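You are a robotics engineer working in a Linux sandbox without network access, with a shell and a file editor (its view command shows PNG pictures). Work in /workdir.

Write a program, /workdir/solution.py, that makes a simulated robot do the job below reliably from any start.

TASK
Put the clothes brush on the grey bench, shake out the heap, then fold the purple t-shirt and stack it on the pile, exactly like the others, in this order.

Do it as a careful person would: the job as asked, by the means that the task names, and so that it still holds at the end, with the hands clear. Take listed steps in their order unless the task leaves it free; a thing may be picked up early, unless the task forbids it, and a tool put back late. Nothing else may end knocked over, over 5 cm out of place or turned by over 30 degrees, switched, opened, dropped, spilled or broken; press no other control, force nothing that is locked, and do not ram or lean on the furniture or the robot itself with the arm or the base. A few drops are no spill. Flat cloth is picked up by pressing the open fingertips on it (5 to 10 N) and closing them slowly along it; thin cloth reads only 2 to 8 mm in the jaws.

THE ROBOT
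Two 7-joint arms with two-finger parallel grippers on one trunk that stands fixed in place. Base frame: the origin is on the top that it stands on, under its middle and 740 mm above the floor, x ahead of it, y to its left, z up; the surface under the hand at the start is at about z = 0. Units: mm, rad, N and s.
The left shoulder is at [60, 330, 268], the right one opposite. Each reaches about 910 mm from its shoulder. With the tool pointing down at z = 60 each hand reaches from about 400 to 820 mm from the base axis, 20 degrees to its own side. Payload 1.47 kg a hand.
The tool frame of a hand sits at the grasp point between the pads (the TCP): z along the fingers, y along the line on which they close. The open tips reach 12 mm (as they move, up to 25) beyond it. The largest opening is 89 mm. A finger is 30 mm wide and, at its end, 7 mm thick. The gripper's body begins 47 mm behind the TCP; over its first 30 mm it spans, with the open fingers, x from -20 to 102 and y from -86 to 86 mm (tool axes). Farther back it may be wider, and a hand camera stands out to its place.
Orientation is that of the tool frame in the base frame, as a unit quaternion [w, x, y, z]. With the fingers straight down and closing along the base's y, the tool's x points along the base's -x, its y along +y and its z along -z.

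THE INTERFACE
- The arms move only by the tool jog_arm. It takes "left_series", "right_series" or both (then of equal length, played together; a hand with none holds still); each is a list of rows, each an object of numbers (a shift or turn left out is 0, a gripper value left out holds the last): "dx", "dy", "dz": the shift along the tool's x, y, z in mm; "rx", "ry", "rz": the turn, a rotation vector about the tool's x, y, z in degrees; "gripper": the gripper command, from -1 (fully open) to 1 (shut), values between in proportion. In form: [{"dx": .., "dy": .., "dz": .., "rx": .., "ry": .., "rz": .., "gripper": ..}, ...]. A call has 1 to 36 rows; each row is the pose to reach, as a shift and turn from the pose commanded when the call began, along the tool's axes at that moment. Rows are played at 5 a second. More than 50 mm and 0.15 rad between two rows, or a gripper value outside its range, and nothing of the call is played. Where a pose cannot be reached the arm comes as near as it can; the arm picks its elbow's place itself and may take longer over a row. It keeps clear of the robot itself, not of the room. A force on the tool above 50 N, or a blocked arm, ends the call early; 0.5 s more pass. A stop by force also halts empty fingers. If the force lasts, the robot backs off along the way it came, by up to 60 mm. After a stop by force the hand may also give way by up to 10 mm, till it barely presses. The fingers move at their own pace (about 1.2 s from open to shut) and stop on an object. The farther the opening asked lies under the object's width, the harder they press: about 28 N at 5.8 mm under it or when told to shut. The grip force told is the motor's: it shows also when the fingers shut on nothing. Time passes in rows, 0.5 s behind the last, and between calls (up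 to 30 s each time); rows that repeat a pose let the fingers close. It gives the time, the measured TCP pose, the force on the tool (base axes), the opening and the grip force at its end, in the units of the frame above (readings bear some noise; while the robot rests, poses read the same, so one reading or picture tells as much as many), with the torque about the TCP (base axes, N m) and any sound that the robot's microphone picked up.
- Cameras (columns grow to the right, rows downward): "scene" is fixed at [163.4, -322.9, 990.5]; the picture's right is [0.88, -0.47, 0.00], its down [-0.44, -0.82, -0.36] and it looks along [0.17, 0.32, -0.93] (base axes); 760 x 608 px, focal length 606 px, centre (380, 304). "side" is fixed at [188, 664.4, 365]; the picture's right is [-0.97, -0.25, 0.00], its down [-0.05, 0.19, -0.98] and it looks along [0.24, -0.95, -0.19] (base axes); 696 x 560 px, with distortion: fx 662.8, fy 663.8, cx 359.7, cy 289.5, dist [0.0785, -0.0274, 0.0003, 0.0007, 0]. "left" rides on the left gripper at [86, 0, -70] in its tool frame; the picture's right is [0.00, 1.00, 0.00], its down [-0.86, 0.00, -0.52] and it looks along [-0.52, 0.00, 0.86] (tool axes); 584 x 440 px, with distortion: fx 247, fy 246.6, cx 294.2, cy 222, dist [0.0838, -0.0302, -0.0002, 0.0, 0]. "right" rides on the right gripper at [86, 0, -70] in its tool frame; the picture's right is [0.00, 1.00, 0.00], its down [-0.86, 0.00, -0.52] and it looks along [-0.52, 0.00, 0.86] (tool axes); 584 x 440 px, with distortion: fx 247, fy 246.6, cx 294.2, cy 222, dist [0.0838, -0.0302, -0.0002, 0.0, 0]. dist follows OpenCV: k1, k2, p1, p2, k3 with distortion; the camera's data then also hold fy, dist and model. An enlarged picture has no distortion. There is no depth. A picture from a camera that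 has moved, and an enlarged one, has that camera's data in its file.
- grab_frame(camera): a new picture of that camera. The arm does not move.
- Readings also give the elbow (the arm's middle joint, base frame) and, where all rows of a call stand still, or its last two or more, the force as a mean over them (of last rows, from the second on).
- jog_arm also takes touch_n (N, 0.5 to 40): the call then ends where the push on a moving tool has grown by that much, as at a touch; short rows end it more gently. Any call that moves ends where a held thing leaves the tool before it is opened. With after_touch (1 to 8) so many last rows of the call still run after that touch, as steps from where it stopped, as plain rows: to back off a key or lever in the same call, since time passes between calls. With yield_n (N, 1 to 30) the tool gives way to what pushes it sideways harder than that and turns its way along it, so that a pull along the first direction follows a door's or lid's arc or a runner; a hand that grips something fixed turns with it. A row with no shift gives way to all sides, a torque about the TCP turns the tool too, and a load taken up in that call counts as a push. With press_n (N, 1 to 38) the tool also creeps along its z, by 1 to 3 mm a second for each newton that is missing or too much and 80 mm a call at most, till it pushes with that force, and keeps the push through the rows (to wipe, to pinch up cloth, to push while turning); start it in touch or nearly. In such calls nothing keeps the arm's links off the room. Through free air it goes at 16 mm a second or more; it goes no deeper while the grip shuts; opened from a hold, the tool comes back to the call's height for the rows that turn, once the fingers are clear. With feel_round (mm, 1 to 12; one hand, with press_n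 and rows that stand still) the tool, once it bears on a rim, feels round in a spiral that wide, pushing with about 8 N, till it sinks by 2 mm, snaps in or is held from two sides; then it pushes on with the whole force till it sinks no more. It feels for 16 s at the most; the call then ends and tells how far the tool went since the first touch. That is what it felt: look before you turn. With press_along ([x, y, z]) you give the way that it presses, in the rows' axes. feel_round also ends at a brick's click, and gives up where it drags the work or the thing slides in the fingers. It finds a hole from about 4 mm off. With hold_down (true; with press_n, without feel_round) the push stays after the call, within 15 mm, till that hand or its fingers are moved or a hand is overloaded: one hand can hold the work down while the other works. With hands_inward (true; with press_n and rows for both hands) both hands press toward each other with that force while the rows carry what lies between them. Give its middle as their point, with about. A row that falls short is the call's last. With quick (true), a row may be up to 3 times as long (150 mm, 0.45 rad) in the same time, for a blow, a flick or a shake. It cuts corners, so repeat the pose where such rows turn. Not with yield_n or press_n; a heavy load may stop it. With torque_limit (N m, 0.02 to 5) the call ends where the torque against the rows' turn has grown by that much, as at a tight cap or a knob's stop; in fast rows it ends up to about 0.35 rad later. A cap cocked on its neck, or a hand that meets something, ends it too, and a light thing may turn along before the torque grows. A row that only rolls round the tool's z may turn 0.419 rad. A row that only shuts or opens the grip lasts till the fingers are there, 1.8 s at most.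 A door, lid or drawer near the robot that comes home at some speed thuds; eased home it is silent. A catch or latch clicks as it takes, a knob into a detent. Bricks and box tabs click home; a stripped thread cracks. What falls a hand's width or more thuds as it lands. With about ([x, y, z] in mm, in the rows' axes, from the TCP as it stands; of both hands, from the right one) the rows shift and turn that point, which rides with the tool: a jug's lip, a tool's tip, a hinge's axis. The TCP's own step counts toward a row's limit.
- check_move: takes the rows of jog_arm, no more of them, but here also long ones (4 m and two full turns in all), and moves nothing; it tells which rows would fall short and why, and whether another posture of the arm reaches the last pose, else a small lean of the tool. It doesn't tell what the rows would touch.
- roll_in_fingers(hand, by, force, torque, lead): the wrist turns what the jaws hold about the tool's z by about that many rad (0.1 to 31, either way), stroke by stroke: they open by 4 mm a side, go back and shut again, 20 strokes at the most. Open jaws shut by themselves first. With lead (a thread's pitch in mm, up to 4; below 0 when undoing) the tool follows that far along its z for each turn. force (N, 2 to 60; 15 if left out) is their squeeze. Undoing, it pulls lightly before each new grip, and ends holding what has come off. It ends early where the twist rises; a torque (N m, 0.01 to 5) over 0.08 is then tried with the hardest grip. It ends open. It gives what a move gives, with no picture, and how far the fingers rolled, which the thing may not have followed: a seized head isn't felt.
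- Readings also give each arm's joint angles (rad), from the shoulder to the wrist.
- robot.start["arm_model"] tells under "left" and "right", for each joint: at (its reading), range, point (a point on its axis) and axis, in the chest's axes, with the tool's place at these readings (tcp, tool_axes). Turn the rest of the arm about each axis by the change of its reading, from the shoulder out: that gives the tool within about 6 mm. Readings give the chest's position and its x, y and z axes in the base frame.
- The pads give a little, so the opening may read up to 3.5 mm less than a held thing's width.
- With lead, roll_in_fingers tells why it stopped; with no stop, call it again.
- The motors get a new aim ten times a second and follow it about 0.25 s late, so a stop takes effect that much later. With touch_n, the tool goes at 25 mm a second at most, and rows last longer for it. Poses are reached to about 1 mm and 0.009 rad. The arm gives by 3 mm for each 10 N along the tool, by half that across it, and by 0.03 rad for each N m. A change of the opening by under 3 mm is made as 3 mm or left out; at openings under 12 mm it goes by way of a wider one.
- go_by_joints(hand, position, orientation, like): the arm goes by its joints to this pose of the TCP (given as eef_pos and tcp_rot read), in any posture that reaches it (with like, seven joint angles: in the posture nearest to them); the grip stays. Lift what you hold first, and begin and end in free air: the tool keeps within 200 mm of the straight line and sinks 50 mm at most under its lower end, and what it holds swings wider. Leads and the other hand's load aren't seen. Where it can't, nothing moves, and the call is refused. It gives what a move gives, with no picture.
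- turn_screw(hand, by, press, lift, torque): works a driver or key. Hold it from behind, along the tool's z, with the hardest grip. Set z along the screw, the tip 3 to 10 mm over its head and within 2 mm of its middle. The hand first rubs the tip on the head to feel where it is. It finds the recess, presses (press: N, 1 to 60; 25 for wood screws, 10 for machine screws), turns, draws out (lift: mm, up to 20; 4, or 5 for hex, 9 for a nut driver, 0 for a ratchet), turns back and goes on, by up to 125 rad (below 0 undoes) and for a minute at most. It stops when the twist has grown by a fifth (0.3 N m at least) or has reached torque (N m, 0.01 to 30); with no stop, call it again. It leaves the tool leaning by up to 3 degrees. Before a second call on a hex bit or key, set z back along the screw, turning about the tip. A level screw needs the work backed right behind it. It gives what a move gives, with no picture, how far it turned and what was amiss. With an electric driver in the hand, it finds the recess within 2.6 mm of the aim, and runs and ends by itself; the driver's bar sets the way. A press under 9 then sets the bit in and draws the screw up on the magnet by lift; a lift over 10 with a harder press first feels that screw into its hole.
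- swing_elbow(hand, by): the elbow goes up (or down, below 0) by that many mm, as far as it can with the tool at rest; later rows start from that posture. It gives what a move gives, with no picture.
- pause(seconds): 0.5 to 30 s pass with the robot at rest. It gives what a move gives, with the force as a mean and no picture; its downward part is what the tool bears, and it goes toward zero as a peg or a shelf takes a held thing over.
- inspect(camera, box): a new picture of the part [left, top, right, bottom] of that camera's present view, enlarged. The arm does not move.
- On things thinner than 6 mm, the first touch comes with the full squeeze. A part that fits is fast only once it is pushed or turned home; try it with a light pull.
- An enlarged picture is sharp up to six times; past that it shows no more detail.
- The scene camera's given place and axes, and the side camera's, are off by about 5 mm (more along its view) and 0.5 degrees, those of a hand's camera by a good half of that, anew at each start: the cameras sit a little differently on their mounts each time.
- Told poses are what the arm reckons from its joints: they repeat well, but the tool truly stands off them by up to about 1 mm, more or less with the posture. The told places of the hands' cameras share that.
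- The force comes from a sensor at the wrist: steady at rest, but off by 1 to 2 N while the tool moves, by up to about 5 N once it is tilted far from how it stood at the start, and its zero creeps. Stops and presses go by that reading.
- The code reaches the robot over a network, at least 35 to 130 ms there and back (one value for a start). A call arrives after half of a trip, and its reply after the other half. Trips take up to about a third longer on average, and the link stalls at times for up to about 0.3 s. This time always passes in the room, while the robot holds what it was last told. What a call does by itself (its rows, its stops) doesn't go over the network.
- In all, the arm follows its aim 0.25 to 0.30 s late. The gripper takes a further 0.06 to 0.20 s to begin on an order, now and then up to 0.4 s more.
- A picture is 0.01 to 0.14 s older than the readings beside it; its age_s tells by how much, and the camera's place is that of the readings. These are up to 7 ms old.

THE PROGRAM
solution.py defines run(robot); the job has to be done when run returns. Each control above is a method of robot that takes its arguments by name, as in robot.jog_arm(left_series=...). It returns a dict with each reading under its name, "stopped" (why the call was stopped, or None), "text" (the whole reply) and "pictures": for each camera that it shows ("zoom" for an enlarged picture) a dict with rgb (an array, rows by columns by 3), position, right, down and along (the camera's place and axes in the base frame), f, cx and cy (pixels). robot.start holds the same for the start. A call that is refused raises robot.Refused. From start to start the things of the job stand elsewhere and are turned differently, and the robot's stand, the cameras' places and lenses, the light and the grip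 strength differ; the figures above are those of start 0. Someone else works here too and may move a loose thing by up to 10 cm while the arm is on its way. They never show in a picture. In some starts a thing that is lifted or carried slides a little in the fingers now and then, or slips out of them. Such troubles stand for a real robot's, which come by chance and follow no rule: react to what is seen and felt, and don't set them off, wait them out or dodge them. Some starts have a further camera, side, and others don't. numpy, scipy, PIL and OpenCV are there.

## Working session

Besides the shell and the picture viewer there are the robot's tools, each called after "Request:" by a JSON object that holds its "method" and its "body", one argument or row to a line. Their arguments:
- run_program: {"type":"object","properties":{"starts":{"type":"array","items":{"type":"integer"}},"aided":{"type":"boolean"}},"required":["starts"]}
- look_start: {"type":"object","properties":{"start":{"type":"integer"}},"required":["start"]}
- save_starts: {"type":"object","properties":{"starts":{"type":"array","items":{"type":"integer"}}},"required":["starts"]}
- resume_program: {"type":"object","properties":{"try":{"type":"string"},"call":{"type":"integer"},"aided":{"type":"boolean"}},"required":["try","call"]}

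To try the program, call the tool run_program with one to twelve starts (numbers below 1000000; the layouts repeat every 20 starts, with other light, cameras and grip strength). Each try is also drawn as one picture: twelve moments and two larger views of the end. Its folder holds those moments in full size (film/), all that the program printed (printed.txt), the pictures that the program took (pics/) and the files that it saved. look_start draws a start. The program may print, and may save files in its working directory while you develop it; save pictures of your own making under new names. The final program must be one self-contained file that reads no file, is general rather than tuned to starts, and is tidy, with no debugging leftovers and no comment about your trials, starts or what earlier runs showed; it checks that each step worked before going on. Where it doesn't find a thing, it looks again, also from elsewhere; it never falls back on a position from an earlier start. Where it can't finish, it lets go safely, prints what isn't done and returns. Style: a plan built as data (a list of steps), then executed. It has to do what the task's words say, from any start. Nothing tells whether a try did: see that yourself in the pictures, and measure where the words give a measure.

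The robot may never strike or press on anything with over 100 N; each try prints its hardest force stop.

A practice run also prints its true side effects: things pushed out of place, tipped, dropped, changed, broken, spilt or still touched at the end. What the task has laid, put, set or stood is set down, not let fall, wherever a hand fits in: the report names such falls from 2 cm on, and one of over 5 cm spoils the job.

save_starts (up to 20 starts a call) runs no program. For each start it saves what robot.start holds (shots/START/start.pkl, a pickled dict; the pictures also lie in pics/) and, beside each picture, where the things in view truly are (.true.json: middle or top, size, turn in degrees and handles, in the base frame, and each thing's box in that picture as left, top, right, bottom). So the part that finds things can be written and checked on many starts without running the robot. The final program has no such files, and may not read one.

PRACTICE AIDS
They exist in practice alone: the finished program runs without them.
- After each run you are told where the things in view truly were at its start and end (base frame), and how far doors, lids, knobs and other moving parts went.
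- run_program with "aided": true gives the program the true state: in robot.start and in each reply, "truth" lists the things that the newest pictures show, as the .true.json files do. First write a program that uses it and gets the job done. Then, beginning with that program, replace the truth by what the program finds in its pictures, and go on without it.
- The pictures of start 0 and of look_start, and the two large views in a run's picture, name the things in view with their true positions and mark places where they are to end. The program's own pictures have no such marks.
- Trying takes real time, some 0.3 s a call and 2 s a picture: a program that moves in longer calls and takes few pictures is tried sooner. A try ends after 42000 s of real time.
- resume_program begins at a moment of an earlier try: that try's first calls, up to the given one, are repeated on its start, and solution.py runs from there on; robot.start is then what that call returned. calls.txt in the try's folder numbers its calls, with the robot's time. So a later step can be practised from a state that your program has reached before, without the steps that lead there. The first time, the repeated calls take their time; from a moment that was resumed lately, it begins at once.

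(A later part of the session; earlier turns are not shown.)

Request:
{"method": "run_program", "body": {
  "starts": [60,61,63,64,65,66,68,70,71,74,78,79],
  "aided": true
}}

```text
start 60: the program ran to its end; ended at 553 s after 306 calls; force stops 0; side effects: none; picture: runs/017_start60/film.png
truly, at the start (base frame, mm): clothes brush middle [345.0, -422.0, 59.0], turned -9.0 degrees; grey bench top [345.0, -253.0, 0.0], turned -90.0 degrees; purple t-shirt middle [337.0, -20.0, 44.0], its own corners (two of the hem, then the upper outer ends) [[243.0, -28.0, 3.0], [347.0, -2.0, 2.0], [256.0, -145.0, 12.0], [268.0, 39.0, 1.0]], the middle of its top edge [446.0, -52.0, 4.0], 12% lying open; folded pink t-shirt middle [363.0, -523.0, 34.0], turned -92.0 degrees; folded grey t-shirt middle [379.0, -522.0, 14.0], turned -95.0 degrees; shirt board middle [369.0, -519.0, 3.0], turned -93.0 degrees
truly, at the end (base frame, mm): clothes brush middle [545.0, -776.0, 15.0], turned 0.0 degrees; grey bench top [345.0, -253.0, 0.0], turned -90.0 degrees; purple t-shirt middle [489.0, -524.0, 50.0], its own corners (two of the hem, then the upper outer ends) [[523.0, -463.0, 48.0], [489.0, -590.0, 52.0], [609.0, -490.0, 41.0], [552.0, -509.0, 35.0]], the middle of its top edge [577.0, -534.0, 2.0], 23% lying open; folded pink t-shirt middle [363.0, -523.0, 34.0], turned -92.0 degrees; folded grey t-shirt middle [379.0, -522.0, 14.0], turned -95.0 degrees; shirt board middle [369.0, -519.0, 3.0], turned -93.0 degrees; orange cloth middle [357.0, -827.0, 20.0], its own corners [[300.0, -777.0, 1.0], [266.0, -842.0, 8.0], [453.0, -858.0, 1.0], [405.0, -735.0, 1.0]], 23% lying open
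done: look over the bench
done: put the brush on the bench
done: make room
done: shake out the heap
done: spread the shirt
done: fold the first side
done: fold the second side
done: check the folded sides
done: take the hem
done: fold the hem over
done: check the folded shirt
done: take the folded shirt
done: stack it on the pile
done: square it up
done: put the tray back
done: clear the hands

start 61: the program ran to its end; ended at 1047 s after 579 calls; force stops 0; side effects: wash basket was pushed out of place; picture: runs/017_start61/film.png
truly, at the start (base frame, mm): clothes brush middle [396.0, -383.0, 59.0], turned -11.0 degrees; grey bench top [345.0, -253.0, 0.0], turned -90.0 degrees; purple t-shirt middle [353.0, -65.0, 44.0], its own corners (two of the hem, then the upper outer ends) [[447.0, -58.0, 3.0], [343.0, -84.0, 2.0], [434.0, 59.0, 12.0], [422.0, -125.0, 1.0]], the middle of its top edge [244.0, -34.0, 4.0], 12% lying open; folded pink t-shirt middle [409.0, -484.0, 34.0], turned -94.0 degrees; folded grey t-shirt middle [426.0, -486.0, 14.0], turned -97.0 degrees; laundry tray middle [401.0, 203.0, 25.0], turned 177.0 degrees; shirt board middle [416.0, -480.0, 3.0], turned -95.0 degrees
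truly, at the end (base frame, mm): clothes brush middle [580.0, -739.0, 15.0], turned 0.0 degrees; grey bench top [345.0, -253.0, 0.0], turned -90.0 degrees; purple t-shirt middle [516.0, -469.0, 54.0], its own corners (two of the hem, then the upper outer ends) [[601.0, -459.0, 51.0], [536.0, -563.0, 57.0], [544.0, -456.0, 66.0], [617.0, -411.0, 41.0]], the middle of its top edge [616.0, -547.0, 2.0], 25% lying open; folded pink t-shirt middle [410.0, -484.0, 34.0], turned -94.0 degrees; folded grey t-shirt middle [426.0, -486.0, 14.0], turned -97.0 degrees; shirt board middle [416.0, -480.0, 3.0], turned -95.0 degrees; orange cloth middle [357.0, -827.0, 20.0], its own corners [[300.0, -777.0, 1.0], [266.0, -842.0, 8.0], [453.0, -858.0, 1.0], [405.0, -735.0, 1.0]], 23% lying open
done: look over the bench
done: put the brush on the bench
done: make room
done: shake out the heap
could not spread the shirt: no corners of the shirt can be made out that would bring its hem to the right
done: shake out the heap
could not spread the shirt: no corners of the shirt can be made out that would bring its hem to the right
done: shake out the heap
could not spread the shirt: no corners of the shirt can be made out that would bring its hem to the right
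done: shake out the heap
could not spread the shirt: no corners of the shirt can be made out that would bring its hem to the right
could not shake out the heap: the shirt does not hang loose
done: shake out the heap
done: spread the shirt
done: fold the first side
done: fold the second side
done: check the folded sides
done: take the hem
done: fold the hem over
done: check the folded shirt
done: take the folded shirt
done: stack it on the pile
limit

start 63: the program ran to its end; ended at 1018 s after 580 calls; force stops 0; side effects: none; picture: runs/017_start63/film.png
truly, at the start (base frame, mm): clothes brush middle [324.0, -326.0, 59.0], turned -2.0 degrees; grey bench top [295.0, -153.0, 0.0], turned -90.0 degrees; purple t-shirt middle [302.0, 59.0, 54.0], its own corners (two of the hem, then the upper outer ends) [[384.0, 20.0, 2.0], [360.0, 38.0, 2.0], [390.0, 107.0, 26.0], [379.0, 100.0, 1.0]], the middle of its top edge [273.0, 68.0, 87.0], 10% lying open; laundry tray middle [343.0, 330.0, 25.0], turned 168.0 degrees; folded pink t-shirt middle [354.0, -423.0, 34.0], turned -85.0 degrees; folded grey t-shirt middle [369.0, -413.0, 14.0], turned -88.0 degrees; shirt board middle [360.0, -419.0, 3.0], turned -86.0 degrees
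truly, at the end (base frame, mm): clothes brush middle [490.0, -649.0, 15.0], turned 1.0 degrees; grey bench top [295.0, -153.0, 0.0], turned -90.0 degrees; purple t-shirt middle [464.0, -414.0, 50.0], its own corners (two of the hem, then the upper outer ends) [[461.0, -328.0, 56.0], [468.0, -470.0, 46.0], [579.0, -351.0, 39.0], [558.0, -374.0, 17.0]], the middle of its top edge [564.0, -414.0, 2.0], 25% lying open; folded pink t-shirt middle [354.0, -423.0, 34.0], turned -85.0 degrees; folded grey t-shirt middle [369.0, -413.0, 14.0], turned -88.0 degrees; orange cloth middle [307.0, -727.0, 20.0], its own corners [[250.0, -677.0, 1.0], [216.0, -742.0, 8.0], [403.0, -758.0, 1.0], [355.0, -635.0, 1.0]], 23% lying open; shirt board middle [360.0, -419.0, 3.0], turned -86.0 degrees; laundry tray middle [346.0, 333.0, 25.0], turned 168.0 degrees
done: look over the bench
could not put the brush on the bench: the fingers did not close on the thing
done: put the brush on the bench
done: make room
done: shake out the heap
could not spread the shirt: no corners of the shirt can be made out that would bring its hem to the right
done: shake out the heap
could not spread the shirt: no corners of the shirt can be made out that would bring its hem to the right
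done: shake out the heap
could not spread the shirt: no corners of the shirt can be made out that would bring its hem to the right
done: shake out the heap
could not spread the shirt: no corners of the shirt can be made out that would bring its hem to the right
done: shake out the heap
done: spread the shirt
done: fold the first side
done: fold the second side
done: check the folded sides
done: take the hem
done: fold the hem over
done: check the folded shirt
done: take the folded shirt
done: stack it on the pile
done: square it up
done: put the tray back
done: clear the hands

start 64: the program ran to its end; ended at 1137 s after 688 calls; force stops 0; side effects: tee is still touched; picture: runs/017_start64/film.png
truly, at the start (base frame, mm): clothes brush middle [336.0, 5.0, 59.0], turned 4.0 degrees; grey bench top [295.0, 147.0, 0.0], turned -90.0 degrees; purple t-shirt middle [288.0, 356.0, 54.0], its own corners (two of the hem, then the upper outer ends) [[205.0, 394.0, 2.0], [230.0, 376.0, 2.0], [200.0, 307.0, 26.0], [211.0, 314.0, 1.0]], the middle of its top edge [317.0, 346.0, 87.0], 10% lying open; folded pink t-shirt middle [376.0, -88.0, 34.0], turned -79.0 degrees; folded grey t-shirt middle [389.0, -74.0, 14.0], turned -81.0 degrees; shirt board middle [382.0, -83.0, 3.0], turned -80.0 degrees; laundry tray middle [181.0, 650.0, 25.0], turned -156.0 degrees
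truly, at the end (base frame, mm): clothes brush middle [499.0, -313.0, 15.0], turned 2.0 degrees; grey bench top [295.0, 147.0, 0.0], turned -90.0 degrees; purple t-shirt middle [265.0, 426.0, 136.0], its own corners (two of the hem, then the upper outer ends) [[221.0, 294.0, 2.0], [206.0, 481.0, 8.0], [261.0, 450.0, 411.0], [267.0, 309.0, 2.0]], the middle of its top edge [246.0, 398.0, 78.0], 12% lying open; orange cloth middle [306.0, -427.0, 20.0], its own corners [[250.0, -377.0, 1.0], [215.0, -442.0, 8.0], [403.0, -459.0, 1.0], [354.0, -335.0, 1.0]], 23% lying open; folded pink t-shirt middle [376.0, -88.0, 34.0], turned -79.0 degrees; folded grey t-shirt middle [389.0, -74.0, 14.0], turned -81.0 degrees
done: look over the bench
could not put the brush on the bench: the fingers did not close on the thing
done: put the brush on the bench
done: make room
done: shake out the heap
could not spread the shirt: no corners of the shirt can be made out that would bring its hem to the right
done: shake out the heap
could not spread the shirt: no corners of the shirt can be made out that would bring its hem to the right
done: shake out the heap
done: spread the shirt
done: fold the first side
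done: fold the second side
done: check the folded sides
done: take the hem
could not fold the hem over: the arm was stopped: stopped in row 14 (right hand): the arm was blocked; the commanded pose is now the measured one
could not shake out the heap: what was held slipped out of the fingers
done: shake out the heap
could not spread the shirt: no corners of the shirt can be made out that would bring its hem to the right
could not shake out the heap: row 1 steps farther than a row can; nothing moved
limit

start 65: the program ran to its end; ended at 1089 s after 567 calls; force stops 0; side effects: tee is still touched; picture: runs/017_start65/film.png
truly, at the start (base frame, mm): clothes brush middle [334.0, -23.0, 59.0], turned 14.0 degrees; grey bench top [295.0, 147.0, 0.0], turned -90.0 degrees; purple t-shirt middle [302.0, 359.0, 54.0], its own corners (two of the hem, then the upper outer ends) [[384.0, 320.0, 2.0], [360.0, 338.0, 2.0], [390.0, 407.0, 26.0], [379.0, 400.0, 1.0]], the middle of its top edge [273.0, 368.0, 88.0], 10% lying open; folded pink t-shirt middle [390.0, -108.0, 34.0], turned -69.0 degrees; folded grey t-shirt middle [400.0, -104.0, 14.0], turned -71.0 degrees; shirt board middle [395.0, -102.0, 3.0], turned -70.0 degrees; light switch rocker middle [684.0, 730.0, 453.0], turned to -7.0 degrees (shut -7.0, open 7.0); laundry tray middle [196.0, 656.0, 25.0], turned 177.0 degrees
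truly, at the end (base frame, mm): clothes brush middle [518.0, -349.0, 15.0], turned 11.0 degrees; grey bench top [295.0, 147.0, 0.0], turned -90.0 degrees; purple t-shirt middle [291.0, 497.0, 354.0], its own corners (two of the hem, then the upper outer ends) [[372.0, 220.0, 157.0], [275.0, 212.0, 558.0], [269.0, 672.0, 424.0], [323.0, 678.0, 44.0]], the middle of its top edge [302.0, 763.0, 414.0], 12% lying open; light switch rocker middle [684.0, 730.0, 453.0], turned to -7.0 degrees (shut -7.0, open 7.0)
truly, parts that move: light switch rocker turns from -7 (shut) to 7 (open) degrees: -7 at the start, -7 to -7 on the way, -7 at the end
done: look over the bench
done: put the brush on the bench
done: make room
done: shake out the heap
done: spread the shirt
done: fold the first side
done: fold the second side
done: check the folded sides
done: take the hem
could not fold the hem over: the arm was stopped: stopped in row 14 (right hand): the arm was blocked (forearm on something outside); the commanded pose is now the measured one
could not shake out the heap: the arm was stopped: stopped in row 2 (right hand): the arm was blocked (forearm on something outside); the commanded pose is now the measured one
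done: shake out the heap
could not spread the shirt: no corners of the shirt can be made out that would bring its hem to the right
done: shake out the heap
could not spread the shirt: what was held slipped out of the fingers
could not shake out the heap: the place to pinch is out of reach
could not shake out the heap: the place to pinch is out of reach
done: shake out the heap
limit

start 66: the program ran to its end; ended at 778 s after 421 calls; force stops 0; side effects: none; picture: runs/017_start66/film.png
truly, at the start (base frame, mm): clothes brush middle [322.0, -316.0, 59.0], turned 8.0 degrees; grey bench top [295.0, -153.0, 0.0], turned -90.0 degrees; purple t-shirt middle [303.0, 34.0, 44.0], its own corners (two of the hem, then the upper outer ends) [[397.0, 42.0, 3.0], [293.0, 16.0, 2.0], [384.0, 159.0, 12.0], [372.0, -25.0, 1.0]], the middle of its top edge [194.0, 66.0, 4.0], 12% lying open; laundry tray middle [443.0, 338.0, 25.0], turned 171.0 degrees; folded pink t-shirt middle [368.0, -406.0, 34.0], turned -75.0 degrees; folded grey t-shirt middle [380.0, -396.0, 14.0], turned -78.0 degrees; shirt board middle [373.0, -401.0, 3.0], turned -76.0 degrees
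truly, at the end (base frame, mm): clothes brush middle [484.0, -626.0, 15.0], turned 0.0 degrees; grey bench top [295.0, -153.0, 0.0], turned -90.0 degrees; purple t-shirt middle [452.0, -371.0, 60.0], its own corners (two of the hem, then the upper outer ends) [[452.0, -290.0, 52.0], [476.0, -462.0, 48.0], [504.0, -289.0, 73.0], [474.0, -364.0, 45.0]], the middle of its top edge [572.0, -326.0, 2.0], 21% lying open; folded pink t-shirt middle [368.0, -406.0, 34.0], turned -75.0 degrees; orange cloth middle [307.0, -727.0, 20.0], its own corners [[250.0, -677.0, 1.0], [216.0, -742.0, 8.0], [403.0, -758.0, 1.0], [355.0, -635.0, 1.0]], 23% lying open; folded grey t-shirt middle [380.0, -396.0, 14.0], turned -78.0 degrees; shirt board middle [374.0, -401.0, 3.0], turned -76.0 degrees; laundry tray middle [440.0, 339.0, 25.0], turned 171.0 degrees
done: look over the bench
done: put the brush on the bench
done: make room
done: shake out the heap
could not spread the shirt: no corners of the shirt can be made out that would bring its hem to the right
done: shake out the heap
done: spread the shirt
done: fold the first side
done: fold the second side
done: check the folded sides
done: take the hem
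done: fold the hem over
done: check the folded shirt
done: take the folded shirt
done: stack it on the pile
done: square it up
done: put the tray back
done: clear the hands

start 68: the program ran to its end; ended at 559 s after 323 calls; force stops 0; side effects: none; picture: runs/017_start68/film.png
truly, at the start (base frame, mm): clothes brush middle [381.0, -162.0, 59.0], turned 3.0 degrees; grey bench top [345.0, -3.0, 0.0], turned -90.0 degrees; purple t-shirt middle [336.0, 230.0, 44.0], its own corners (two of the hem, then the upper outer ends) [[243.0, 222.0, 3.0], [347.0, 248.0, 2.0], [256.0, 105.0, 12.0], [268.0, 289.0, 1.0]], the middle of its top edge [446.0, 198.0, 4.0], 12% lying open; laundry tray middle [259.0, 565.0, 25.0], turned 176.0 degrees; folded pink t-shirt middle [420.0, -256.0, 34.0], turned -80.0 degrees; folded grey t-shirt middle [433.0, -241.0, 14.0], turned -83.0 degrees; shirt board middle [426.0, -251.0, 3.0], turned -81.0 degrees
truly, at the end (base frame, mm): clothes brush middle [577.0, -475.0, 15.0], turned 0.0 degrees; grey bench top [345.0, -3.0, 0.0], turned -90.0 degrees; purple t-shirt middle [504.0, -230.0, 55.0], its own corners (two of the hem, then the upper outer ends) [[549.0, -179.0, 46.0], [571.0, -289.0, 51.0], [581.0, -180.0, 64.0], [553.0, -236.0, 48.0]], the middle of its top edge [632.0, -244.0, 9.0], 25% lying open; orange cloth middle [357.0, -577.0, 20.0], its own corners [[300.0, -527.0, 1.0], [266.0, -592.0, 8.0], [453.0, -608.0, 1.0], [405.0, -485.0, 1.0]], 23% lying open; laundry tray middle [258.0, 566.0, 25.0], turned 175.0 degrees; folded pink t-shirt middle [420.0, -256.0, 34.0], turned -80.0 degrees; folded grey t-shirt middle [433.0, -241.0, 14.0], turned -83.0 degrees
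done: look over the bench
done: put the brush on the bench
done: make room
done: shake out the heap
done: spread the shirt
done: fold the first side
done: fold the second side
done: check the folded sides
done: take the hem
done: fold the hem over
done: check the folded shirt
done: take the folded shirt
done: stack it on the pile
done: square it up
done: put the tray back
done: clear the hands

start 70: the program ran to its end; ended at 832 s after 478 calls; force stops 0; side effects: none; picture: runs/017_start70/film.png
truly, at the start (base frame, mm): clothes brush middle [379.0, -331.0, 59.0], turned -20.0 degrees; grey bench top [295.0, -203.0, 0.0], turned -90.0 degrees; purple t-shirt middle [303.0, -16.0, 44.0], its own corners (two of the hem, then the upper outer ends) [[397.0, -8.0, 3.0], [293.0, -34.0, 2.0], [384.0, 109.0, 12.0], [372.0, -75.0, 1.0]], the middle of its top edge [194.0, 16.0, 4.0], 12% lying open; folded pink t-shirt middle [378.0, -433.0, 34.0], turned -103.0 degrees; folded grey t-shirt middle [393.0, -429.0, 14.0], turned -105.0 degrees; shirt board middle [385.0, -431.0, 3.0], turned -104.0 degrees; laundry tray middle [318.0, 335.0, 25.0], turned 175.0 degrees
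truly, at the end (base frame, mm): grey bench top [295.0, -203.0, 0.0], turned -90.0 degrees; purple t-shirt middle [454.0, -438.0, 60.0], its own corners (two of the hem, then the upper outer ends) [[513.0, -346.0, 54.0], [447.0, -559.0, 52.0], [477.0, -414.0, 50.0], [502.0, -349.0, 68.0]], the middle of its top edge [583.0, -461.0, 2.0], 24% lying open; folded pink t-shirt middle [378.0, -433.0, 34.0], turned -103.0 degrees; folded grey t-shirt middle [393.0, -429.0, 14.0], turned -105.0 degrees; shirt board middle [386.0, -431.0, 3.0], turned -104.0 degrees; orange cloth middle [307.0, -777.0, 20.0], its own corners [[250.0, -727.0, 1.0], [216.0, -792.0, 8.0], [403.0, -808.0, 1.0], [355.0, -685.0, 1.0]], 23% lying open; laundry tray middle [320.0, 338.0, 25.0], turned 175.0 degrees
done: look over the bench
done: put the brush on the bench
done: make room
done: shake out the heap
done: spread the shirt
could not fold the first side: the first side does not fold
done: spread the shirt
done: fold the first side
done: fold the second side
done: check the folded sides
done: take the hem
done: fold the hem over
done: check the folded shirt
done: take the folded shirt
done: stack it on the pile
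done: square it up
done: put the tray back
done: clear the hands

start 71: the program ran to its end; ended at 1114 s after 655 calls; force stops 0; side effects: pile board was pushed out of place; tee is still touched; picture: runs/017_start71/film.png
truly, at the start (base frame, mm): clothes brush middle [292.0, -1.0, 59.0], turned -3.0 degrees; grey bench top [295.0, 147.0, 0.0], turned -90.0 degrees; purple t-shirt middle [303.0, 334.0, 44.0], its own corners (two of the hem, then the upper outer ends) [[397.0, 342.0, 3.0], [293.0, 316.0, 2.0], [384.0, 459.0, 12.0], [371.0, 275.0, 1.0]], the middle of its top edge [194.0, 366.0, 4.0], 12% lying open; folded pink t-shirt middle [320.0, -99.0, 34.0], turned -86.0 degrees; folded grey t-shirt middle [335.0, -90.0, 14.0], turned -89.0 degrees; shirt board middle [326.0, -95.0, 3.0], turned -87.0 degrees; laundry tray middle [203.0, 674.0, 25.0], turned -171.0 degrees
truly, at the end (base frame, mm): clothes brush middle [578.0, -308.0, 15.0], turned 45.0 degrees; grey bench top [295.0, 147.0, 0.0], turned -90.0 degrees; purple t-shirt middle [394.0, -167.0, 57.0], its own corners (two of the hem, then the upper outer ends) [[418.0, -118.0, 48.0], [361.0, -237.0, 46.0], [505.0, -155.0, 33.0], [478.0, -181.0, 18.0]], the middle of its top edge [489.0, -207.0, 2.0], 25% lying open; folded pink t-shirt middle [292.0, -134.0, 34.0], turned -107.0 degrees; folded grey t-shirt middle [340.0, -28.0, 14.0], turned -87.0 degrees; shirt board middle [331.0, -34.0, 3.0], turned -86.0 degrees; orange cloth middle [307.0, -427.0, 20.0], its own corners [[250.0, -377.0, 1.0], [216.0, -442.0, 8.0], [403.0, -458.0, 1.0], [355.0, -335.0, 1.0]], 23% lying open; laundry tray middle [32.0, 588.0, 25.0], turned -90.0 degrees
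done: look over the bench
done: put the brush on the bench
could not make room: what was held slipped out of the fingers
done: make room
done: shake out the heap
done: spread the shirt
done: fold the first side
done: fold the second side
done: check the folded sides
done: take the hem
done: fold the hem over
done: check the folded shirt
done: take the folded shirt
done: stack it on the pile
could not square it up: the folded shirt has no straight sides
could not shake out the heap: the place to pinch is out of reach
could not shake out the heap: the place to pinch is out of reach
could not shake out the heap: the place to pinch is out of reach
done: shake out the heap
done: spread the shirt
done: fold the first side
done: fold the second side
done: check the folded sides
done: take the hem
done: fold the hem over
done: check the folded shirt
done: take the folded shirt
done: stack it on the pile
limit

start 74: the program ran to its end; ended at 561 s after 309 calls; force stops 0; side effects: none; picture: runs/017_start74/film.png
truly, at the start (base frame, mm): clothes brush middle [345.0, -404.0, 59.0], turned 9.0 degrees; grey bench top [295.0, -253.0, 0.0], turned -90.0 degrees; purple t-shirt middle [303.0, -66.0, 44.0], its own corners (two of the hem, then the upper outer ends) [[397.0, -58.0, 3.0], [293.0, -84.0, 2.0], [384.0, 59.0, 12.0], [372.0, -125.0, 1.0]], the middle of its top edge [194.0, -34.0, 4.0], 12% lying open; folded pink t-shirt middle [393.0, -494.0, 34.0], turned -74.0 degrees; folded grey t-shirt middle [404.0, -484.0, 14.0], turned -77.0 degrees; laundry tray middle [364.0, 312.0, 25.0], turned 175.0 degrees; shirt board middle [398.0, -488.0, 3.0], turned -75.0 degrees
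truly, at the end (base frame, mm): clothes brush middle [496.0, -721.0, 15.0], turned 0.0 degrees; grey bench top [295.0, -253.0, 0.0], turned -90.0 degrees; purple t-shirt middle [468.0, -432.0, 56.0], its own corners (two of the hem, then the upper outer ends) [[455.0, -402.0, 46.0], [241.0, -519.0, 46.0], [514.0, -449.0, 45.0], [512.0, -429.0, 66.0]], the middle of its top edge [598.0, -405.0, 19.0], 24% lying open; folded pink t-shirt middle [393.0, -494.0, 34.0], turned -74.0 degrees; folded grey t-shirt middle [404.0, -484.0, 14.0], turned -77.0 degrees; shirt board middle [398.0, -488.0, 3.0], turned -75.0 degrees; orange cloth middle [307.0, -827.0, 20.0], its own corners [[250.0, -777.0, 1.0], [216.0, -842.0, 8.0], [403.0, -858.0, 1.0], [355.0, -735.0, 1.0]], 23% lying open; laundry tray middle [362.0, 315.0, 25.0], turned 176.0 degrees
done: look over the bench
done: put the brush on the bench
done: make room
done: shake out the heap
done: spread the shirt
done: fold the first side
done: fold the second side
done: check the folded sides
done: take the hem
done: fold the hem over
done: check the folded shirt
done: take the folded shirt
done: stack it on the pile
done: square it up
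done: put the tray back
done: clear the hands

start 78: the program ran to its end; ended at 573 s after 337 calls; force stops 0; side effects: none; picture: runs/017_start78/film.png
truly, at the start (base frame, mm): clothes brush middle [363.0, -345.0, 59.0], turned -10.0 degrees; grey bench top [295.0, -203.0, 0.0], turned -90.0 degrees; purple t-shirt middle [302.0, 9.0, 54.0], its own corners (two of the hem, then the upper outer ends) [[384.0, -30.0, 2.0], [360.0, -12.0, 2.0], [390.0, 57.0, 26.0], [379.0, 50.0, 1.0]], the middle of its top edge [273.0, 18.0, 87.0], 10% lying open; laundry tray middle [437.0, 322.0, 25.0], turned -172.0 degrees; folded pink t-shirt middle [380.0, -445.0, 34.0], turned -92.0 degrees; folded grey t-shirt middle [397.0, -445.0, 14.0], turned -95.0 degrees; shirt board middle [387.0, -441.0, 3.0], turned -94.0 degrees
truly, at the end (base frame, mm): grey bench top [295.0, -203.0, 0.0], turned -90.0 degrees; purple t-shirt middle [591.0, -438.0, 45.0], its own corners (two of the hem, then the upper outer ends) [[566.0, -340.0, 37.0], [651.0, -487.0, 28.0], [547.0, -426.0, 52.0], [593.0, -350.0, 7.0]], the middle of its top edge [600.0, -475.0, 7.0], 15% lying open; folded pink t-shirt middle [380.0, -445.0, 34.0], turned -92.0 degrees; folded grey t-shirt middle [397.0, -445.0, 14.0], turned -95.0 degrees; shirt board middle [387.0, -441.0, 3.0], turned -94.0 degrees; orange cloth middle [306.0, -777.0, 20.0], its own corners [[250.0, -727.0, 1.0], [215.0, -792.0, 8.0], [403.0, -809.0, 1.0], [354.0, -685.0, 1.0]], 23% lying open; laundry tray middle [439.0, 328.0, 25.0], turned -172.0 degrees
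done: look over the bench
done: put the brush on the bench
done: make room
done: shake out the heap
done: spread the shirt
done: fold the first side
done: fold the second side
done: check the folded sides
done: take the hem
done: fold the hem over
done: check the folded shirt
done: take the folded shirt
done: stack it on the pile
done: square it up
done: put the tray back
done: clear the hands

start 79: the program ran to its end; ended at 596 s after 322 calls; force stops 0; side effects: none; picture: runs/017_start79/film.png
truly, at the start (base frame, mm): clothes brush middle [350.0, -455.0, 59.0], turned -19.0 degrees; grey bench top [345.0, -303.0, 0.0], turned -90.0 degrees; purple t-shirt middle [338.0, -94.0, 54.0], its own corners (two of the hem, then the upper outer ends) [[256.0, -56.0, 2.0], [280.0, -73.0, 2.0], [250.0, -143.0, 26.0], [261.0, -136.0, 1.0]], the middle of its top edge [367.0, -104.0, 87.0], 10% lying open; laundry tray middle [423.0, 168.0, 25.0], turned -171.0 degrees; folded pink t-shirt middle [351.0, -557.0, 34.0], turned -102.0 degrees; folded grey t-shirt middle [366.0, -553.0, 14.0], turned -105.0 degrees; shirt board middle [358.0, -554.0, 3.0], turned -103.0 degrees
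truly, at the end (base frame, mm): clothes brush middle [566.0, -802.0, 15.0], turned 45.0 degrees; grey bench top [345.0, -303.0, 0.0], turned -90.0 degrees; purple t-shirt middle [408.0, -563.0, 62.0], its own corners (two of the hem, then the upper outer ends) [[473.0, -508.0, 53.0], [415.0, -640.0, 49.0], [452.0, -532.0, 64.0], [425.0, -517.0, 56.0]], the middle of its top edge [545.0, -602.0, 19.0], 21% lying open; folded pink t-shirt middle [351.0, -557.0, 34.0], turned -102.0 degrees; folded grey t-shirt middle [366.0, -553.0, 14.0], turned -105.0 degrees; shirt board middle [358.0, -554.0, 3.0], turned -103.0 degrees; orange cloth middle [357.0, -877.0, 20.0], its own corners [[300.0, -827.0, 1.0], [266.0, -892.0, 8.0], [453.0, -908.0, 1.0], [405.0, -785.0, 1.0]], 23% lying open
done: look over the bench
done: put the brush on the bench
done: make room
done: shake out the heap
done: spread the shirt
done: fold the first side
done: fold the second side
done: check the folded sides
done: take the hem
done: fold the hem over
done: check the folded shirt
done: take the folded shirt
done: stack it on the pile
done: square it up
done: put the tray back
done: clear the hands
```

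```bash
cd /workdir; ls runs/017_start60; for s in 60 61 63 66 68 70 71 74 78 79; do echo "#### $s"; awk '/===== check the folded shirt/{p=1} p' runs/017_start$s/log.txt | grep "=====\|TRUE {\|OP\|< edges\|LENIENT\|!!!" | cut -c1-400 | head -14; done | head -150
```

```text
calls.txt
d01.png
d02.png
d03.png
d04.png
d05.png
d06.png
d07.png
d08.png
d09.png
d10.png
d11.png
d12.png
d13.png
d14.png
d15.png
d16.png
d17.png
d18.png
d19.png
d20.png
d21.png
d22.png
d23.png
film
film.png
log.txt
pics
printed.txt
s01.jpg
s02.jpg
s03.jpg
s04.jpg
s05.jpg
s06.jpg
s07.jpg
s08.jpg
s09.jpg
s10.jpg
s11.jpg
s12.jpg
s13.jpg
s14.jpg
s15.jpg
s16.jpg
s17.jpg
s18.jpg
s19.jpg
s20.jpg
s21.jpg
s22.jpg
s23.jpg
s24.jpg
s25.jpg
s26.jpg
solution.py
#### 60
 377.7 ===== check the folded shirt real 84 min
 388.1 TRUE {centre: [407.0, 75.0], corners: [[276.0, 257.0], [265.0, -86.0], [547.0, -81.0], [538.0, 264.0]], top_z: 49.0, own_corners: [[456.0, 200.0], [342.0, 192.0], [455.0, 155.0], [412.0, 101.0]], lies_open: 0.3, neck: [433.0, 268.0]}
 388.1 ===== take the folded shirt real 84 min
 411.2 ===== stack it on the pile real 88 min
 425.8 TRUE {centre: [-208.0, 13.0], corners: [[-228.0, -124.0], [-187.0, -130.0], [-187.0, 149.0], [-237.0, 129.0]], top_z: 428.0, own_corners: [[-185.0, 72.0], [-185.0, -54.0], [-209.0, 60.0], [-183.0, 27.0]], lies_open: 0.1, neck: [-243.0, 36.0]}
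 430.5 TRUE {centre: [-20.0, 8.0], corners: [[-170.0, -131.0], [71.0, -138.0], [77.0, 135.0], [-156.0, 153.0]], top_z: 118.0, own_corners: [[71.0, 63.0], [75.0, -55.0], [45.0, 51.0], [17.0, 20.0]], lies_open: 0.2, neck: [25.0, 35.0]}
 434.2 ===== square it up real 101 min
 443.5 TRUE {centre: [-14.0, 9.0], corners: [[-170.0, -131.0], [111.0, -140.0], [136.0, 118.0], [-157.0, 152.0]], top_z: 101.0, own_corners: [[126.0, 59.0], [112.0, -54.0], [47.0, 52.0], [17.0, 20.0]], lies_open: 0.2, neck: [62.0, 40.0]}
 443.5 < edges_on_pile [-182.8, 143.9, -140.9, 146.0]
 443.5 OP centre
 453.9 TRUE {centre: [129.0, 7.0], corners: [[-37.0, -123.0], [240.0, -124.0], [254.0, 133.0], [-30.0, 126.0]], top_z: 103.0, own_corners: [[166.0, 69.0], [137.0, -58.0], [250.0, 47.0], [193.0, 25.0]], lies_open: 0.2, neck: [223.0, 1.0]}
 453.9 < edges_on_pile [-45.8, 280.8, -139.7, 136.9]
 453.9 OP press_n
 464.6 TRUE {centre: [131.0, 8.0], corners: [[-38.0, -123.0], [245.0, -122.0], [257.0, 133.0], [-30.0, 126.0]], top_z: 101.0, own_corners: [[166.0, 69.0], [137.0, -58.0], [253.0, 46.0], [195.0, 24.0]], lies_open: 0.2, neck: [222.0, 1.0]}
#### 61
 968.2 ===== check the folded shirt real 203 min
 974.3 TRUE {centre: [395.0, 59.0], corners: [[269.0, 257.0], [251.0, -94.0], [532.0, -103.0], [517.0, 252.0]], top_z: 48.0, own_corners: [[452.0, 168.0], [336.0, 163.0], [442.0, 123.0], [499.0, 154.0]], lies_open: 0.3, neck: [383.0, 262.0]}
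 974.3 ===== take the folded shirt real 203 min
 996.0 ===== stack it on the pile real 206 min
1014.5 TRUE {centre: [-209.0, 3.0], corners: [[-251.0, -137.0], [-192.0, -131.0], [-198.0, 133.0], [-231.0, 135.0]], top_z: 417.0, own_corners: [[-180.0, 73.0], [-175.0, -56.0], [-206.0, 48.0], [-203.0, 104.0]], lies_open: 0.1, neck: [-244.0, -4.0]}
1018.9 TRUE {centre: [-36.0, 1.0], corners: [[-178.0, -149.0], [60.0, -137.0], [74.0, 116.0], [-190.0, 138.0]], top_z: 107.0, own_corners: [[76.0, 67.0], [75.0, -54.0], [0.0, 39.0], [60.0, 104.0]], lies_open: 0.2, neck: [-3.0, -5.0]}
1023.3 ===== square it up real 214 min
1034.8 TRUE {centre: [-30.0, 0.0], corners: [[-176.0, -149.0], [100.0, -141.0], [103.0, 119.0], [-189.0, 137.0]], top_z: 107.0, own_corners: [[93.0, 58.0], [89.0, -50.0], [1.0, 38.0], [74.0, 102.0]], lies_open: 0.2, neck: [36.0, -11.0]}
1034.8 < edges_on_pile [-196.1, 123.1, -146.2, 140.7]
1034.8 OP sides
#### 63
 857.2 ===== check the folded shirt real 187 min
 865.8 TRUE {centre: [386.0, 68.0], corners: [[252.0, 243.0], [244.0, -87.0], [522.0, -72.0], [498.0, 259.0]], top_z: 44.0, own_corners: [[455.0, 189.0], [310.0, 185.0], [440.0, 135.0], [409.0, 152.0]], lies_open: 0.3, neck: [392.0, 263.0]}
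 865.8 ===== take the folded shirt real 187 min
 888.1 ===== stack it on the pile real 190 min
 899.6 TRUE {centre: [-174.0, -2.0], corners: [[-182.0, 130.0], [-190.0, -150.0], [-167.0, -149.0], [-139.0, 123.0]], top_z: 421.0, own_corners: [[-162.0, 80.0], [-136.0, -67.0], [-197.0, 54.0], [-161.0, 33.0]], lies_open: 0.1, neck: [-211.0, 16.0]}
 904.0 TRUE {centre: [-36.0, -5.0], corners: [[-171.0, 127.0], [-174.0, -154.0], [62.0, -136.0], [66.0, 122.0]], top_z: 106.0, own_corners: [[50.0, 68.0], [76.0, -68.0], [7.0, 51.0], [41.0, 26.0]], lies_open: 0.2, neck: [14.0, 17.0]}
 908.2 ===== square it up real 197 min
 918.5 TRUE {centre: [-32.0, -4.0], corners: [[-172.0, 127.0], [-175.0, -154.0], [115.0, -121.0], [107.0, 114.0]], top_z: 120.0, own_corners: [[95.0, 64.0], [99.0, -58.0], [6.0, 51.0], [41.0, 26.0]], lies_open: 0.2, neck: [54.0, 13.0]}
 918.5 < edges_on_pile [-184.1, 115.0, -143.3, 140.3]
 918.5 OP centre
 930.7 TRUE {centre: [102.0, -4.0], corners: [[-38.0, 132.0], [-51.0, -141.0], [208.0, -145.0], [262.0, 89.0]], top_z: 107.0, own_corners: [[119.0, 81.0], [111.0, -60.0], [217.0, 52.0], [200.0, 31.0]], lies_open: 0.2, neck: [209.0, -12.0]}
 930.7 < edges_on_pile [-70.5, 273.1, -138.5, 137.8]
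 930.7 OP press_c
 941.9 TRUE {centre: [117.0, -5.0], corners: [[-36.0, 133.0], [-41.0, -144.0], [222.0, -144.0], [266.0, 92.0]], top_z: 110.0, own_corners: [[119.0, 82.0], [112.0, -60.0], [235.0, 48.0], [208.0, 28.0]], lies_open: 0.2, neck: [210.0, -12.0]}
#### 66
 587.4 ===== check the folded shirt real 134 min
 596.2 TRUE {centre: [347.0, 61.0], corners: [[235.0, 256.0], [214.0, -100.0], [483.0, -91.0], [430.0, 279.0]], top_z: 51.0, own_corners: [[416.0, 166.0], [250.0, 157.0], [420.0, 134.0], [342.0, 118.0]], lies_open: 0.3, neck: [364.0, 264.0]}
 596.2 ===== take the folded shirt real 134 min
 619.6 ===== stack it on the pile real 137 min
 633.8 TRUE {centre: [-171.0, 17.0], corners: [[-233.0, 107.0], [-208.0, -110.0], [-151.0, -131.0], [-141.0, 143.0]], top_z: 420.0, own_corners: [[-148.0, 93.0], [-145.0, -82.0], [-188.0, 83.0], [-149.0, 18.0]], lies_open: 0.1, neck: [-209.0, 35.0]}
 638.5 TRUE {centre: [-38.0, 11.0], corners: [[-165.0, 151.0], [-192.0, -119.0], [53.0, -136.0], [58.0, 125.0]], top_z: 105.0, own_corners: [[49.0, 83.0], [58.0, -83.0], [18.0, 81.0], [18.0, 12.0]], lies_open: 0.2, neck: [-14.0, 35.0]}
 642.9 ===== square it up real 149 min
 651.9 TRUE {centre: [-33.0, 13.0], corners: [[-165.0, 151.0], [-193.0, -118.0], [82.0, -140.0], [98.0, 128.0]], top_z: 109.0, own_corners: [[101.0, 82.0], [88.0, -81.0], [18.0, 83.0], [18.0, 12.0]], lies_open: 0.2, neck: [11.0, 47.0]}
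 651.9 < edges_on_pile [-198.6, 106.2, -137.7, 151.7]
 651.9 OP centre
 661.3 TRUE {centre: [84.0, 10.0], corners: [[-51.0, 128.0], [-41.0, -130.0], [191.0, -101.0], [242.0, 103.0]], top_z: 132.0, own_corners: [[115.0, 88.0], [94.0, -83.0], [158.0, 75.0], [110.0, 13.0]], lies_open: 0.2, neck: [206.0, 29.0]}
 661.3 < edges_on_pile [-62.9, 272.0, -140.9, 149.5]
 661.3 OP press_s
 679.0 TRUE {centre: [93.0, 11.0], corners: [[-48.0, 128.0], [-39.0, -130.0], [195.0, -105.0], [246.0, 99.0]], top_z: 123.0, own_corners: [[115.0, 89.0], [94.0, -83.0], [166.0, 77.0], [117.0, 13.0]], lies_open: 0.2, neck: [222.0, 23.0]}
#### 68
 393.6 ===== check the folded shirt real 92 min
 401.1 TRUE {centre: [389.0, 83.0], corners: [[244.0, 260.0], [253.0, -85.0], [536.0, -63.0], [503.0, 280.0]], top_z: 49.0, own_corners: [[452.0, 202.0], [317.0, 202.0], [435.0, 158.0], [384.0, 150.0]], lies_open: 0.3, neck: [389.0, 279.0]}
 401.1 ===== take the folded shirt real 92 min
 423.5 ===== stack it on the pile real 97 min
 435.6 TRUE {centre: [-206.0, -2.0], corners: [[-236.0, 124.0], [-239.0, -148.0], [-178.0, -146.0], [-165.0, 128.0]], top_z: 405.0, own_corners: [[-187.0, 64.0], [-179.0, -64.0], [-214.0, 46.0], [-186.0, -2.0]], lies_open: 0.1, neck: [-247.0, 6.0]}
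 439.7 TRUE {centre: [-45.0, -4.0], corners: [[-199.0, 128.0], [-185.0, -159.0], [52.0, -148.0], [53.0, 134.0]], top_z: 106.0, own_corners: [[54.0, 63.0], [53.0, -63.0], [15.0, 44.0], [21.0, -2.0]], lies_open: 0.2, neck: [-7.0, 11.0]}
 443.4 ===== square it up real 109 min
 452.2 TRUE {centre: [-40.0, -5.0], corners: [[-199.0, 128.0], [-186.0, -159.0], [105.0, -146.0], [84.0, 126.0]], top_z: 110.0, own_corners: [[82.0, 63.0], [95.0, -58.0], [16.0, 44.0], [22.0, -3.0]], lies_open: 0.2, neck: [24.0, -2.0]}
 452.2 < edges_on_pile [-195.1, 113.7, -152.5, 135.1]
 452.2 OP sides
 466.5 TRUE {centre: [73.0, 11.0], corners: [[-68.0, 162.0], [-62.0, -129.0], [239.0, -102.0], [257.0, 50.0]], top_z: 104.0, own_corners: [[139.0, 54.0], [144.0, -59.0], [129.0, 43.0], [96.0, 3.0]], lies_open: 0.2, neck: [205.0, -32.0]}
 466.5 < edges_on_pile [-77.7, 247.2, -142.6, 173.8]
 466.5 OP press_n
 477.4 TRUE {centre: [73.0, 11.0], corners: [[-68.0, 162.0], [-62.0, -129.0], [234.0, -110.0], [257.0, 50.0]], top_z: 103.0, own_corners: [[139.0, 54.0], [144.0, -59.0], [130.0, 43.0], [96.0, 3.0]], lies_open: 0.2, neck: [205.0, -31.0]}
#### 70
 674.5 ===== check the folded shirt real 150 min
 682.0 TRUE {centre: [368.0, 73.0], corners: [[231.0, 247.0], [215.0, -84.0], [502.0, -81.0], [481.0, 247.0]], top_z: 50.0, own_corners: [[464.0, 189.0], [251.0, 172.0], [399.0, 144.0], [465.0, 127.0]], lies_open: 0.3, neck: [371.0, 268.0]}
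 682.0 LENIENT the folded shirt measures 373 by 315 mm
 682.0 ===== take the folded shirt real 150 min
 701.4 ===== stack it on the pile real 153 min
 715.7 TRUE {centre: [-206.0, 8.0], corners: [[-249.0, -142.0], [-186.0, -133.0], [-165.0, 138.0], [-227.0, 137.0]], top_z: 423.0, own_corners: [[-186.0, 122.0], [-181.0, -101.0], [-194.0, 35.0], [-211.0, 103.0]], lies_open: 0.1, neck: [-244.0, 19.0]}
 720.4 TRUE {centre: [-35.0, 8.0], corners: [[-173.0, -146.0], [54.0, -136.0], [53.0, 145.0], [-174.0, 145.0]], top_z: 108.0, own_corners: [[47.0, 114.0], [56.0, -101.0], [-7.0, 33.0], [28.0, 104.0]], lies_open: 0.2, neck: [-8.0, 17.0]}
 724.4 ===== square it up real 162 min
 733.2 TRUE {centre: [-31.0, 9.0], corners: [[-173.0, -146.0], [95.0, -132.0], [104.0, 138.0], [-174.0, 145.0]], top_z: 114.0, own_corners: [[109.0, 106.0], [94.0, -104.0], [-6.0, 33.0], [26.0, 105.0]], lies_open: 0.2, neck: [19.0, 18.0]}
 733.2 < edges_on_pile [-194.4, 110.1, -145.5, 156.8]
 733.2 OP centre
 745.5 TRUE {centre: [80.0, 10.0], corners: [[-24.0, -141.0], [228.0, -102.0], [247.0, 88.0], [-50.0, 134.0]], top_z: 134.0, own_corners: [[117.0, 112.0], [99.0, -111.0], [96.0, 37.0], [105.0, 105.0]], lies_open: 0.2, neck: [209.0, 14.0]}
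 745.5 < edges_on_pile [-71.6, 258.3, -146.6, 141.3]
 745.5 OP press_s
#### 71
 440.4 ===== check the folded shirt real 96 min
 449.5 TRUE {centre: [362.0, 82.0], corners: [[227.0, 261.0], [229.0, -78.0], [507.0, -61.0], [479.0, 280.0]], top_z: 79.0, own_corners: [[415.0, 189.0], [286.0, 192.0], [416.0, 156.0], [391.0, 122.0]], lies_open: 0.3, neck: [370.0, 274.0]}
 449.5 ===== take the folded shirt real 96 min
 471.0 ===== stack it on the pile real 100 min
 483.3 TRUE {centre: [-209.0, 8.0], corners: [[-241.0, 131.0], [-235.0, -136.0], [-185.0, -134.0], [-185.0, 144.0]], top_z: 406.0, own_corners: [[-180.0, 67.0], [-176.0, -62.0], [-213.0, 65.0], [-204.0, 44.0]], lies_open: 0.1, neck: [-244.0, 25.0]}
 487.5 TRUE {centre: [-40.0, 8.0], corners: [[-186.0, 148.0], [-185.0, -138.0], [50.0, -138.0], [52.0, 139.0]], top_z: 103.0, own_corners: [[59.0, 66.0], [60.0, -64.0], [27.0, 64.0], [11.0, 45.0]], lies_open: 0.2, neck: [-6.0, 29.0]}
 490.9 ===== square it up real 115 min
 497.3 TRUE {centre: [-34.0, 8.0], corners: [[-186.0, 148.0], [-185.0, -139.0], [96.0, -130.0], [106.0, 124.0]], top_z: 102.0, own_corners: [[84.0, 61.0], [98.0, -60.0], [29.0, 65.0], [11.0, 45.0]], lies_open: 0.2, neck: [21.0, 28.0]}
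 497.3 < edges_on_pile [-196.0, 113.3, -145.4, 153.7]
 497.3 OP centre
 507.1 TRUE {centre: [96.0, 7.0], corners: [[-67.0, 142.0], [-58.0, -128.0], [213.0, -121.0], [246.0, 117.0]], top_z: 103.0, own_corners: [[103.0, 62.0], [105.0, -63.0], [190.0, 58.0], [169.0, 54.0]], lies_open: 0.2, neck: [207.0, 6.0]}
 507.1 < edges_on_pile [-74.9, 275.7, -139.3, 149.3]
 507.1 OP sides
 521.8 !!!!! square it up Trouble('the folded shirt has no straight sides') 
#### 74
 393.5 ===== check the folded shirt real 93 min
 399.4 TRUE {centre: [387.0, 79.0], corners: [[259.0, 261.0], [243.0, -79.0], [520.0, -73.0], [513.0, 269.0]], top_z: 46.0, own_corners: [[414.0, 194.0], [318.0, 167.0], [435.0, 155.0], [401.0, 125.0]], lies_open: 0.3, neck: [405.0, 274.0]}
 399.4 ===== take the folded shirt real 93 min
 421.4 ===== stack it on the pile real 97 min
 438.9 TRUE {centre: [-207.0, 33.0], corners: [[-259.0, 160.0], [-208.0, -129.0], [-188.0, -126.0], [-148.0, 138.0]], top_z: 424.0, own_corners: [[-161.0, 106.0], [-209.0, 131.0], [-215.0, -2.0], [-186.0, 41.0]], lies_open: 0.1, neck: [-236.0, 31.0]}
 443.4 TRUE {centre: [-50.0, 32.0], corners: [[-185.0, 154.0], [-176.0, -80.0], [69.0, -129.0], [75.0, 136.0]], top_z: 114.0, own_corners: [[84.0, 73.0], [-185.0, 154.0], [-22.0, 10.0], [8.0, 28.0]], lies_open: 0.2, neck: [33.0, 24.0]}
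 446.9 ===== square it up real 114 min
 459.0 TRUE {centre: [-47.0, 31.0], corners: [[-186.0, 154.0], [-177.0, -80.0], [124.0, -116.0], [132.0, 120.0]], top_z: 112.0, own_corners: [[84.0, 72.0], [-186.0, 154.0], [-22.0, 10.0], [8.0, 27.0]], lies_open: 0.2, neck: [72.0, 27.0]}
 459.0 < edges_on_pile [-212.0, 138.6, -125.7, 182.0]
 459.0 OP press_c
 469.8 TRUE {centre: [-40.0, 33.0], corners: [[-186.0, 154.0], [-174.0, -77.0], [139.0, -119.0], [144.0, 121.0]], top_z: 110.0, own_corners: [[85.0, 72.0], [-186.0, 154.0], [-19.0, 11.0], [16.0, 26.0]], lies_open: 0.3, neck: [120.0, 23.0]}
 469.8 < edges_on_pile [-213.4, 160.4, -127.2, 185.6]
 469.8 OP sides
 484.9 TRUE {centre: [94.0, 41.0], corners: [[-147.0, 29.0], [223.0, -94.0], [263.0, 94.0], [-52.0, 167.0]], top_z: 105.0, own_corners: [[87.0, 72.0], [-147.0, 29.0], [131.0, 11.0], [135.0, 31.0]], lies_open: 0.2, neck: [224.0, 31.0]}
#### 78
 393.3 ===== check the folded shirt real 83 min
 402.2 TRUE {centre: [382.0, 68.0], corners: [[240.0, 251.0], [231.0, -100.0], [527.0, -79.0], [484.0, 266.0]], top_z: 43.0, own_corners: [[446.0, 182.0], [290.0, 154.0], [434.0, 154.0], [490.0, 159.0]], lies_open: 0.3, neck: [378.0, 273.0]}
 402.2 ===== take the folded shirt real 83 min
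 422.7 ===== stack it on the pile real 87 min
 442.1 TRUE {centre: [-204.0, 12.0], corners: [[-219.0, -134.0], [-189.0, -136.0], [-189.0, 153.0], [-244.0, 127.0]], top_z: 421.0, own_corners: [[-189.0, 98.0], [-188.0, -69.0], [-203.0, 52.0], [-208.0, 115.0]], lies_open: 0.1, neck: [-253.0, 26.0]}
 446.5 TRUE {centre: [-35.0, 9.0], corners: [[-185.0, -145.0], [68.0, -137.0], [65.0, 145.0], [-181.0, 145.0]], top_z: 110.0, own_corners: [[63.0, 92.0], [64.0, -69.0], [-4.0, 47.0], [63.0, 116.0]], lies_open: 0.2, neck: [1.0, 17.0]}
 450.6 ===== square it up real 101 min
 459.4 TRUE {centre: [-30.0, 10.0], corners: [[-185.0, -145.0], [97.0, -143.0], [125.0, 132.0], [-181.0, 145.0]], top_z: 112.0, own_corners: [[100.0, 75.0], [70.0, -67.0], [-4.0, 48.0], [66.0, 118.0]], lies_open: 0.2, neck: [38.0, 24.0]}
 459.4 < edges_on_pile [-195.8, 131.4, -143.7, 153.3]
 459.4 OP sides
 475.3 TRUE {centre: [121.0, 13.0], corners: [[-62.0, 57.0], [97.0, -171.0], [265.0, -53.0], [191.0, 162.0]], top_z: 102.0, own_corners: [[139.0, 99.0], [179.0, -41.0], [59.0, 33.0], [205.0, 108.0]], lies_open: 0.2, neck: [210.0, -22.0]}
 475.3 < edges_on_pile [-62.9, 272.1, -172.1, 155.5]
 475.3 OP centre
 484.1 TRUE {centre: [209.0, 16.0], corners: [[113.0, 120.0], [187.0, -152.0], [307.0, -51.0], [267.0, 142.0]], top_z: 140.0, own_corners: [[185.0, 110.0], [271.0, -33.0], [168.0, 30.0], [210.0, 106.0]], lies_open: 0.1, neck: [223.0, -22.0]}
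#### 79
 411.6 ===== check the folded shirt real 97 min
 418.1 TRUE {centre: [386.0, 78.0], corners: [[256.0, 254.0], [238.0, -78.0], [521.0, -81.0], [505.0, 264.0]], top_z: 58.0, own_corners: [[446.0, 192.0], [310.0, 173.0], [436.0, 159.0], [428.0, 137.0]], lies_open: 0.3, neck: [396.0, 275.0]}
 418.1 ===== take the folded shirt real 98 min
 442.5 ===== stack it on the pile real 102 min
 456.6 TRUE {centre: [-202.0, 8.0], corners: [[-250.0, -140.0], [-189.0, -130.0], [-188.0, 137.0], [-218.0, 137.0]], top_z: 416.0, own_corners: [[-184.0, 97.0], [-176.0, -65.0], [-193.0, 63.0], [-181.0, 70.0]], lies_open: 0.1, neck: [-242.0, 18.0]}
 460.9 TRUE {centre: [-33.0, 7.0], corners: [[-169.0, -148.0], [73.0, -128.0], [54.0, 140.0], [-180.0, 140.0]], top_z: 111.0, own_corners: [[65.0, 96.0], [75.0, -63.0], [33.0, 58.0], [31.0, 63.0]], lies_open: 0.2, neck: [25.0, 13.0]}
 466.1 ===== square it up real 117 min
 478.8 TRUE {centre: [-24.0, 4.0], corners: [[-170.0, -146.0], [113.0, -119.0], [124.0, 116.0], [-170.0, 143.0]], top_z: 111.0, own_corners: [[107.0, 65.0], [83.0, -63.0], [40.0, 52.0], [37.0, 57.0]], lies_open: 0.2, neck: [50.0, 7.0]}
 478.8 < edges_on_pile [-182.0, 134.7, -151.3, 139.9]
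 478.8 OP centre
 488.4 TRUE {centre: [51.0, 8.0], corners: [[-22.0, -143.0], [214.0, -85.0], [214.0, 97.0], [-57.0, 135.0]], top_z: 119.0, own_corners: [[114.0, 74.0], [88.0, -64.0], [85.0, 46.0], [57.0, 57.0]], lies_open: 0.2, neck: [201.0, 3.0]}
 488.4 < edges_on_pile [-79.2, 237.9, -141.0, 137.4]
 488.4 OP press_n
 498.5 TRUE {centre: [60.0, 9.0], corners: [[-27.0, -144.0], [198.0, -105.0], [247.0, 67.0], [-59.0, 140.0]], top_z: 116.0, own_corners: [[116.0, 74.0], [89.0, -64.0], [98.0, 43.0], [70.0, 56.0]], lies_open: 0.2, neck: [200.0, -2.0]}
```

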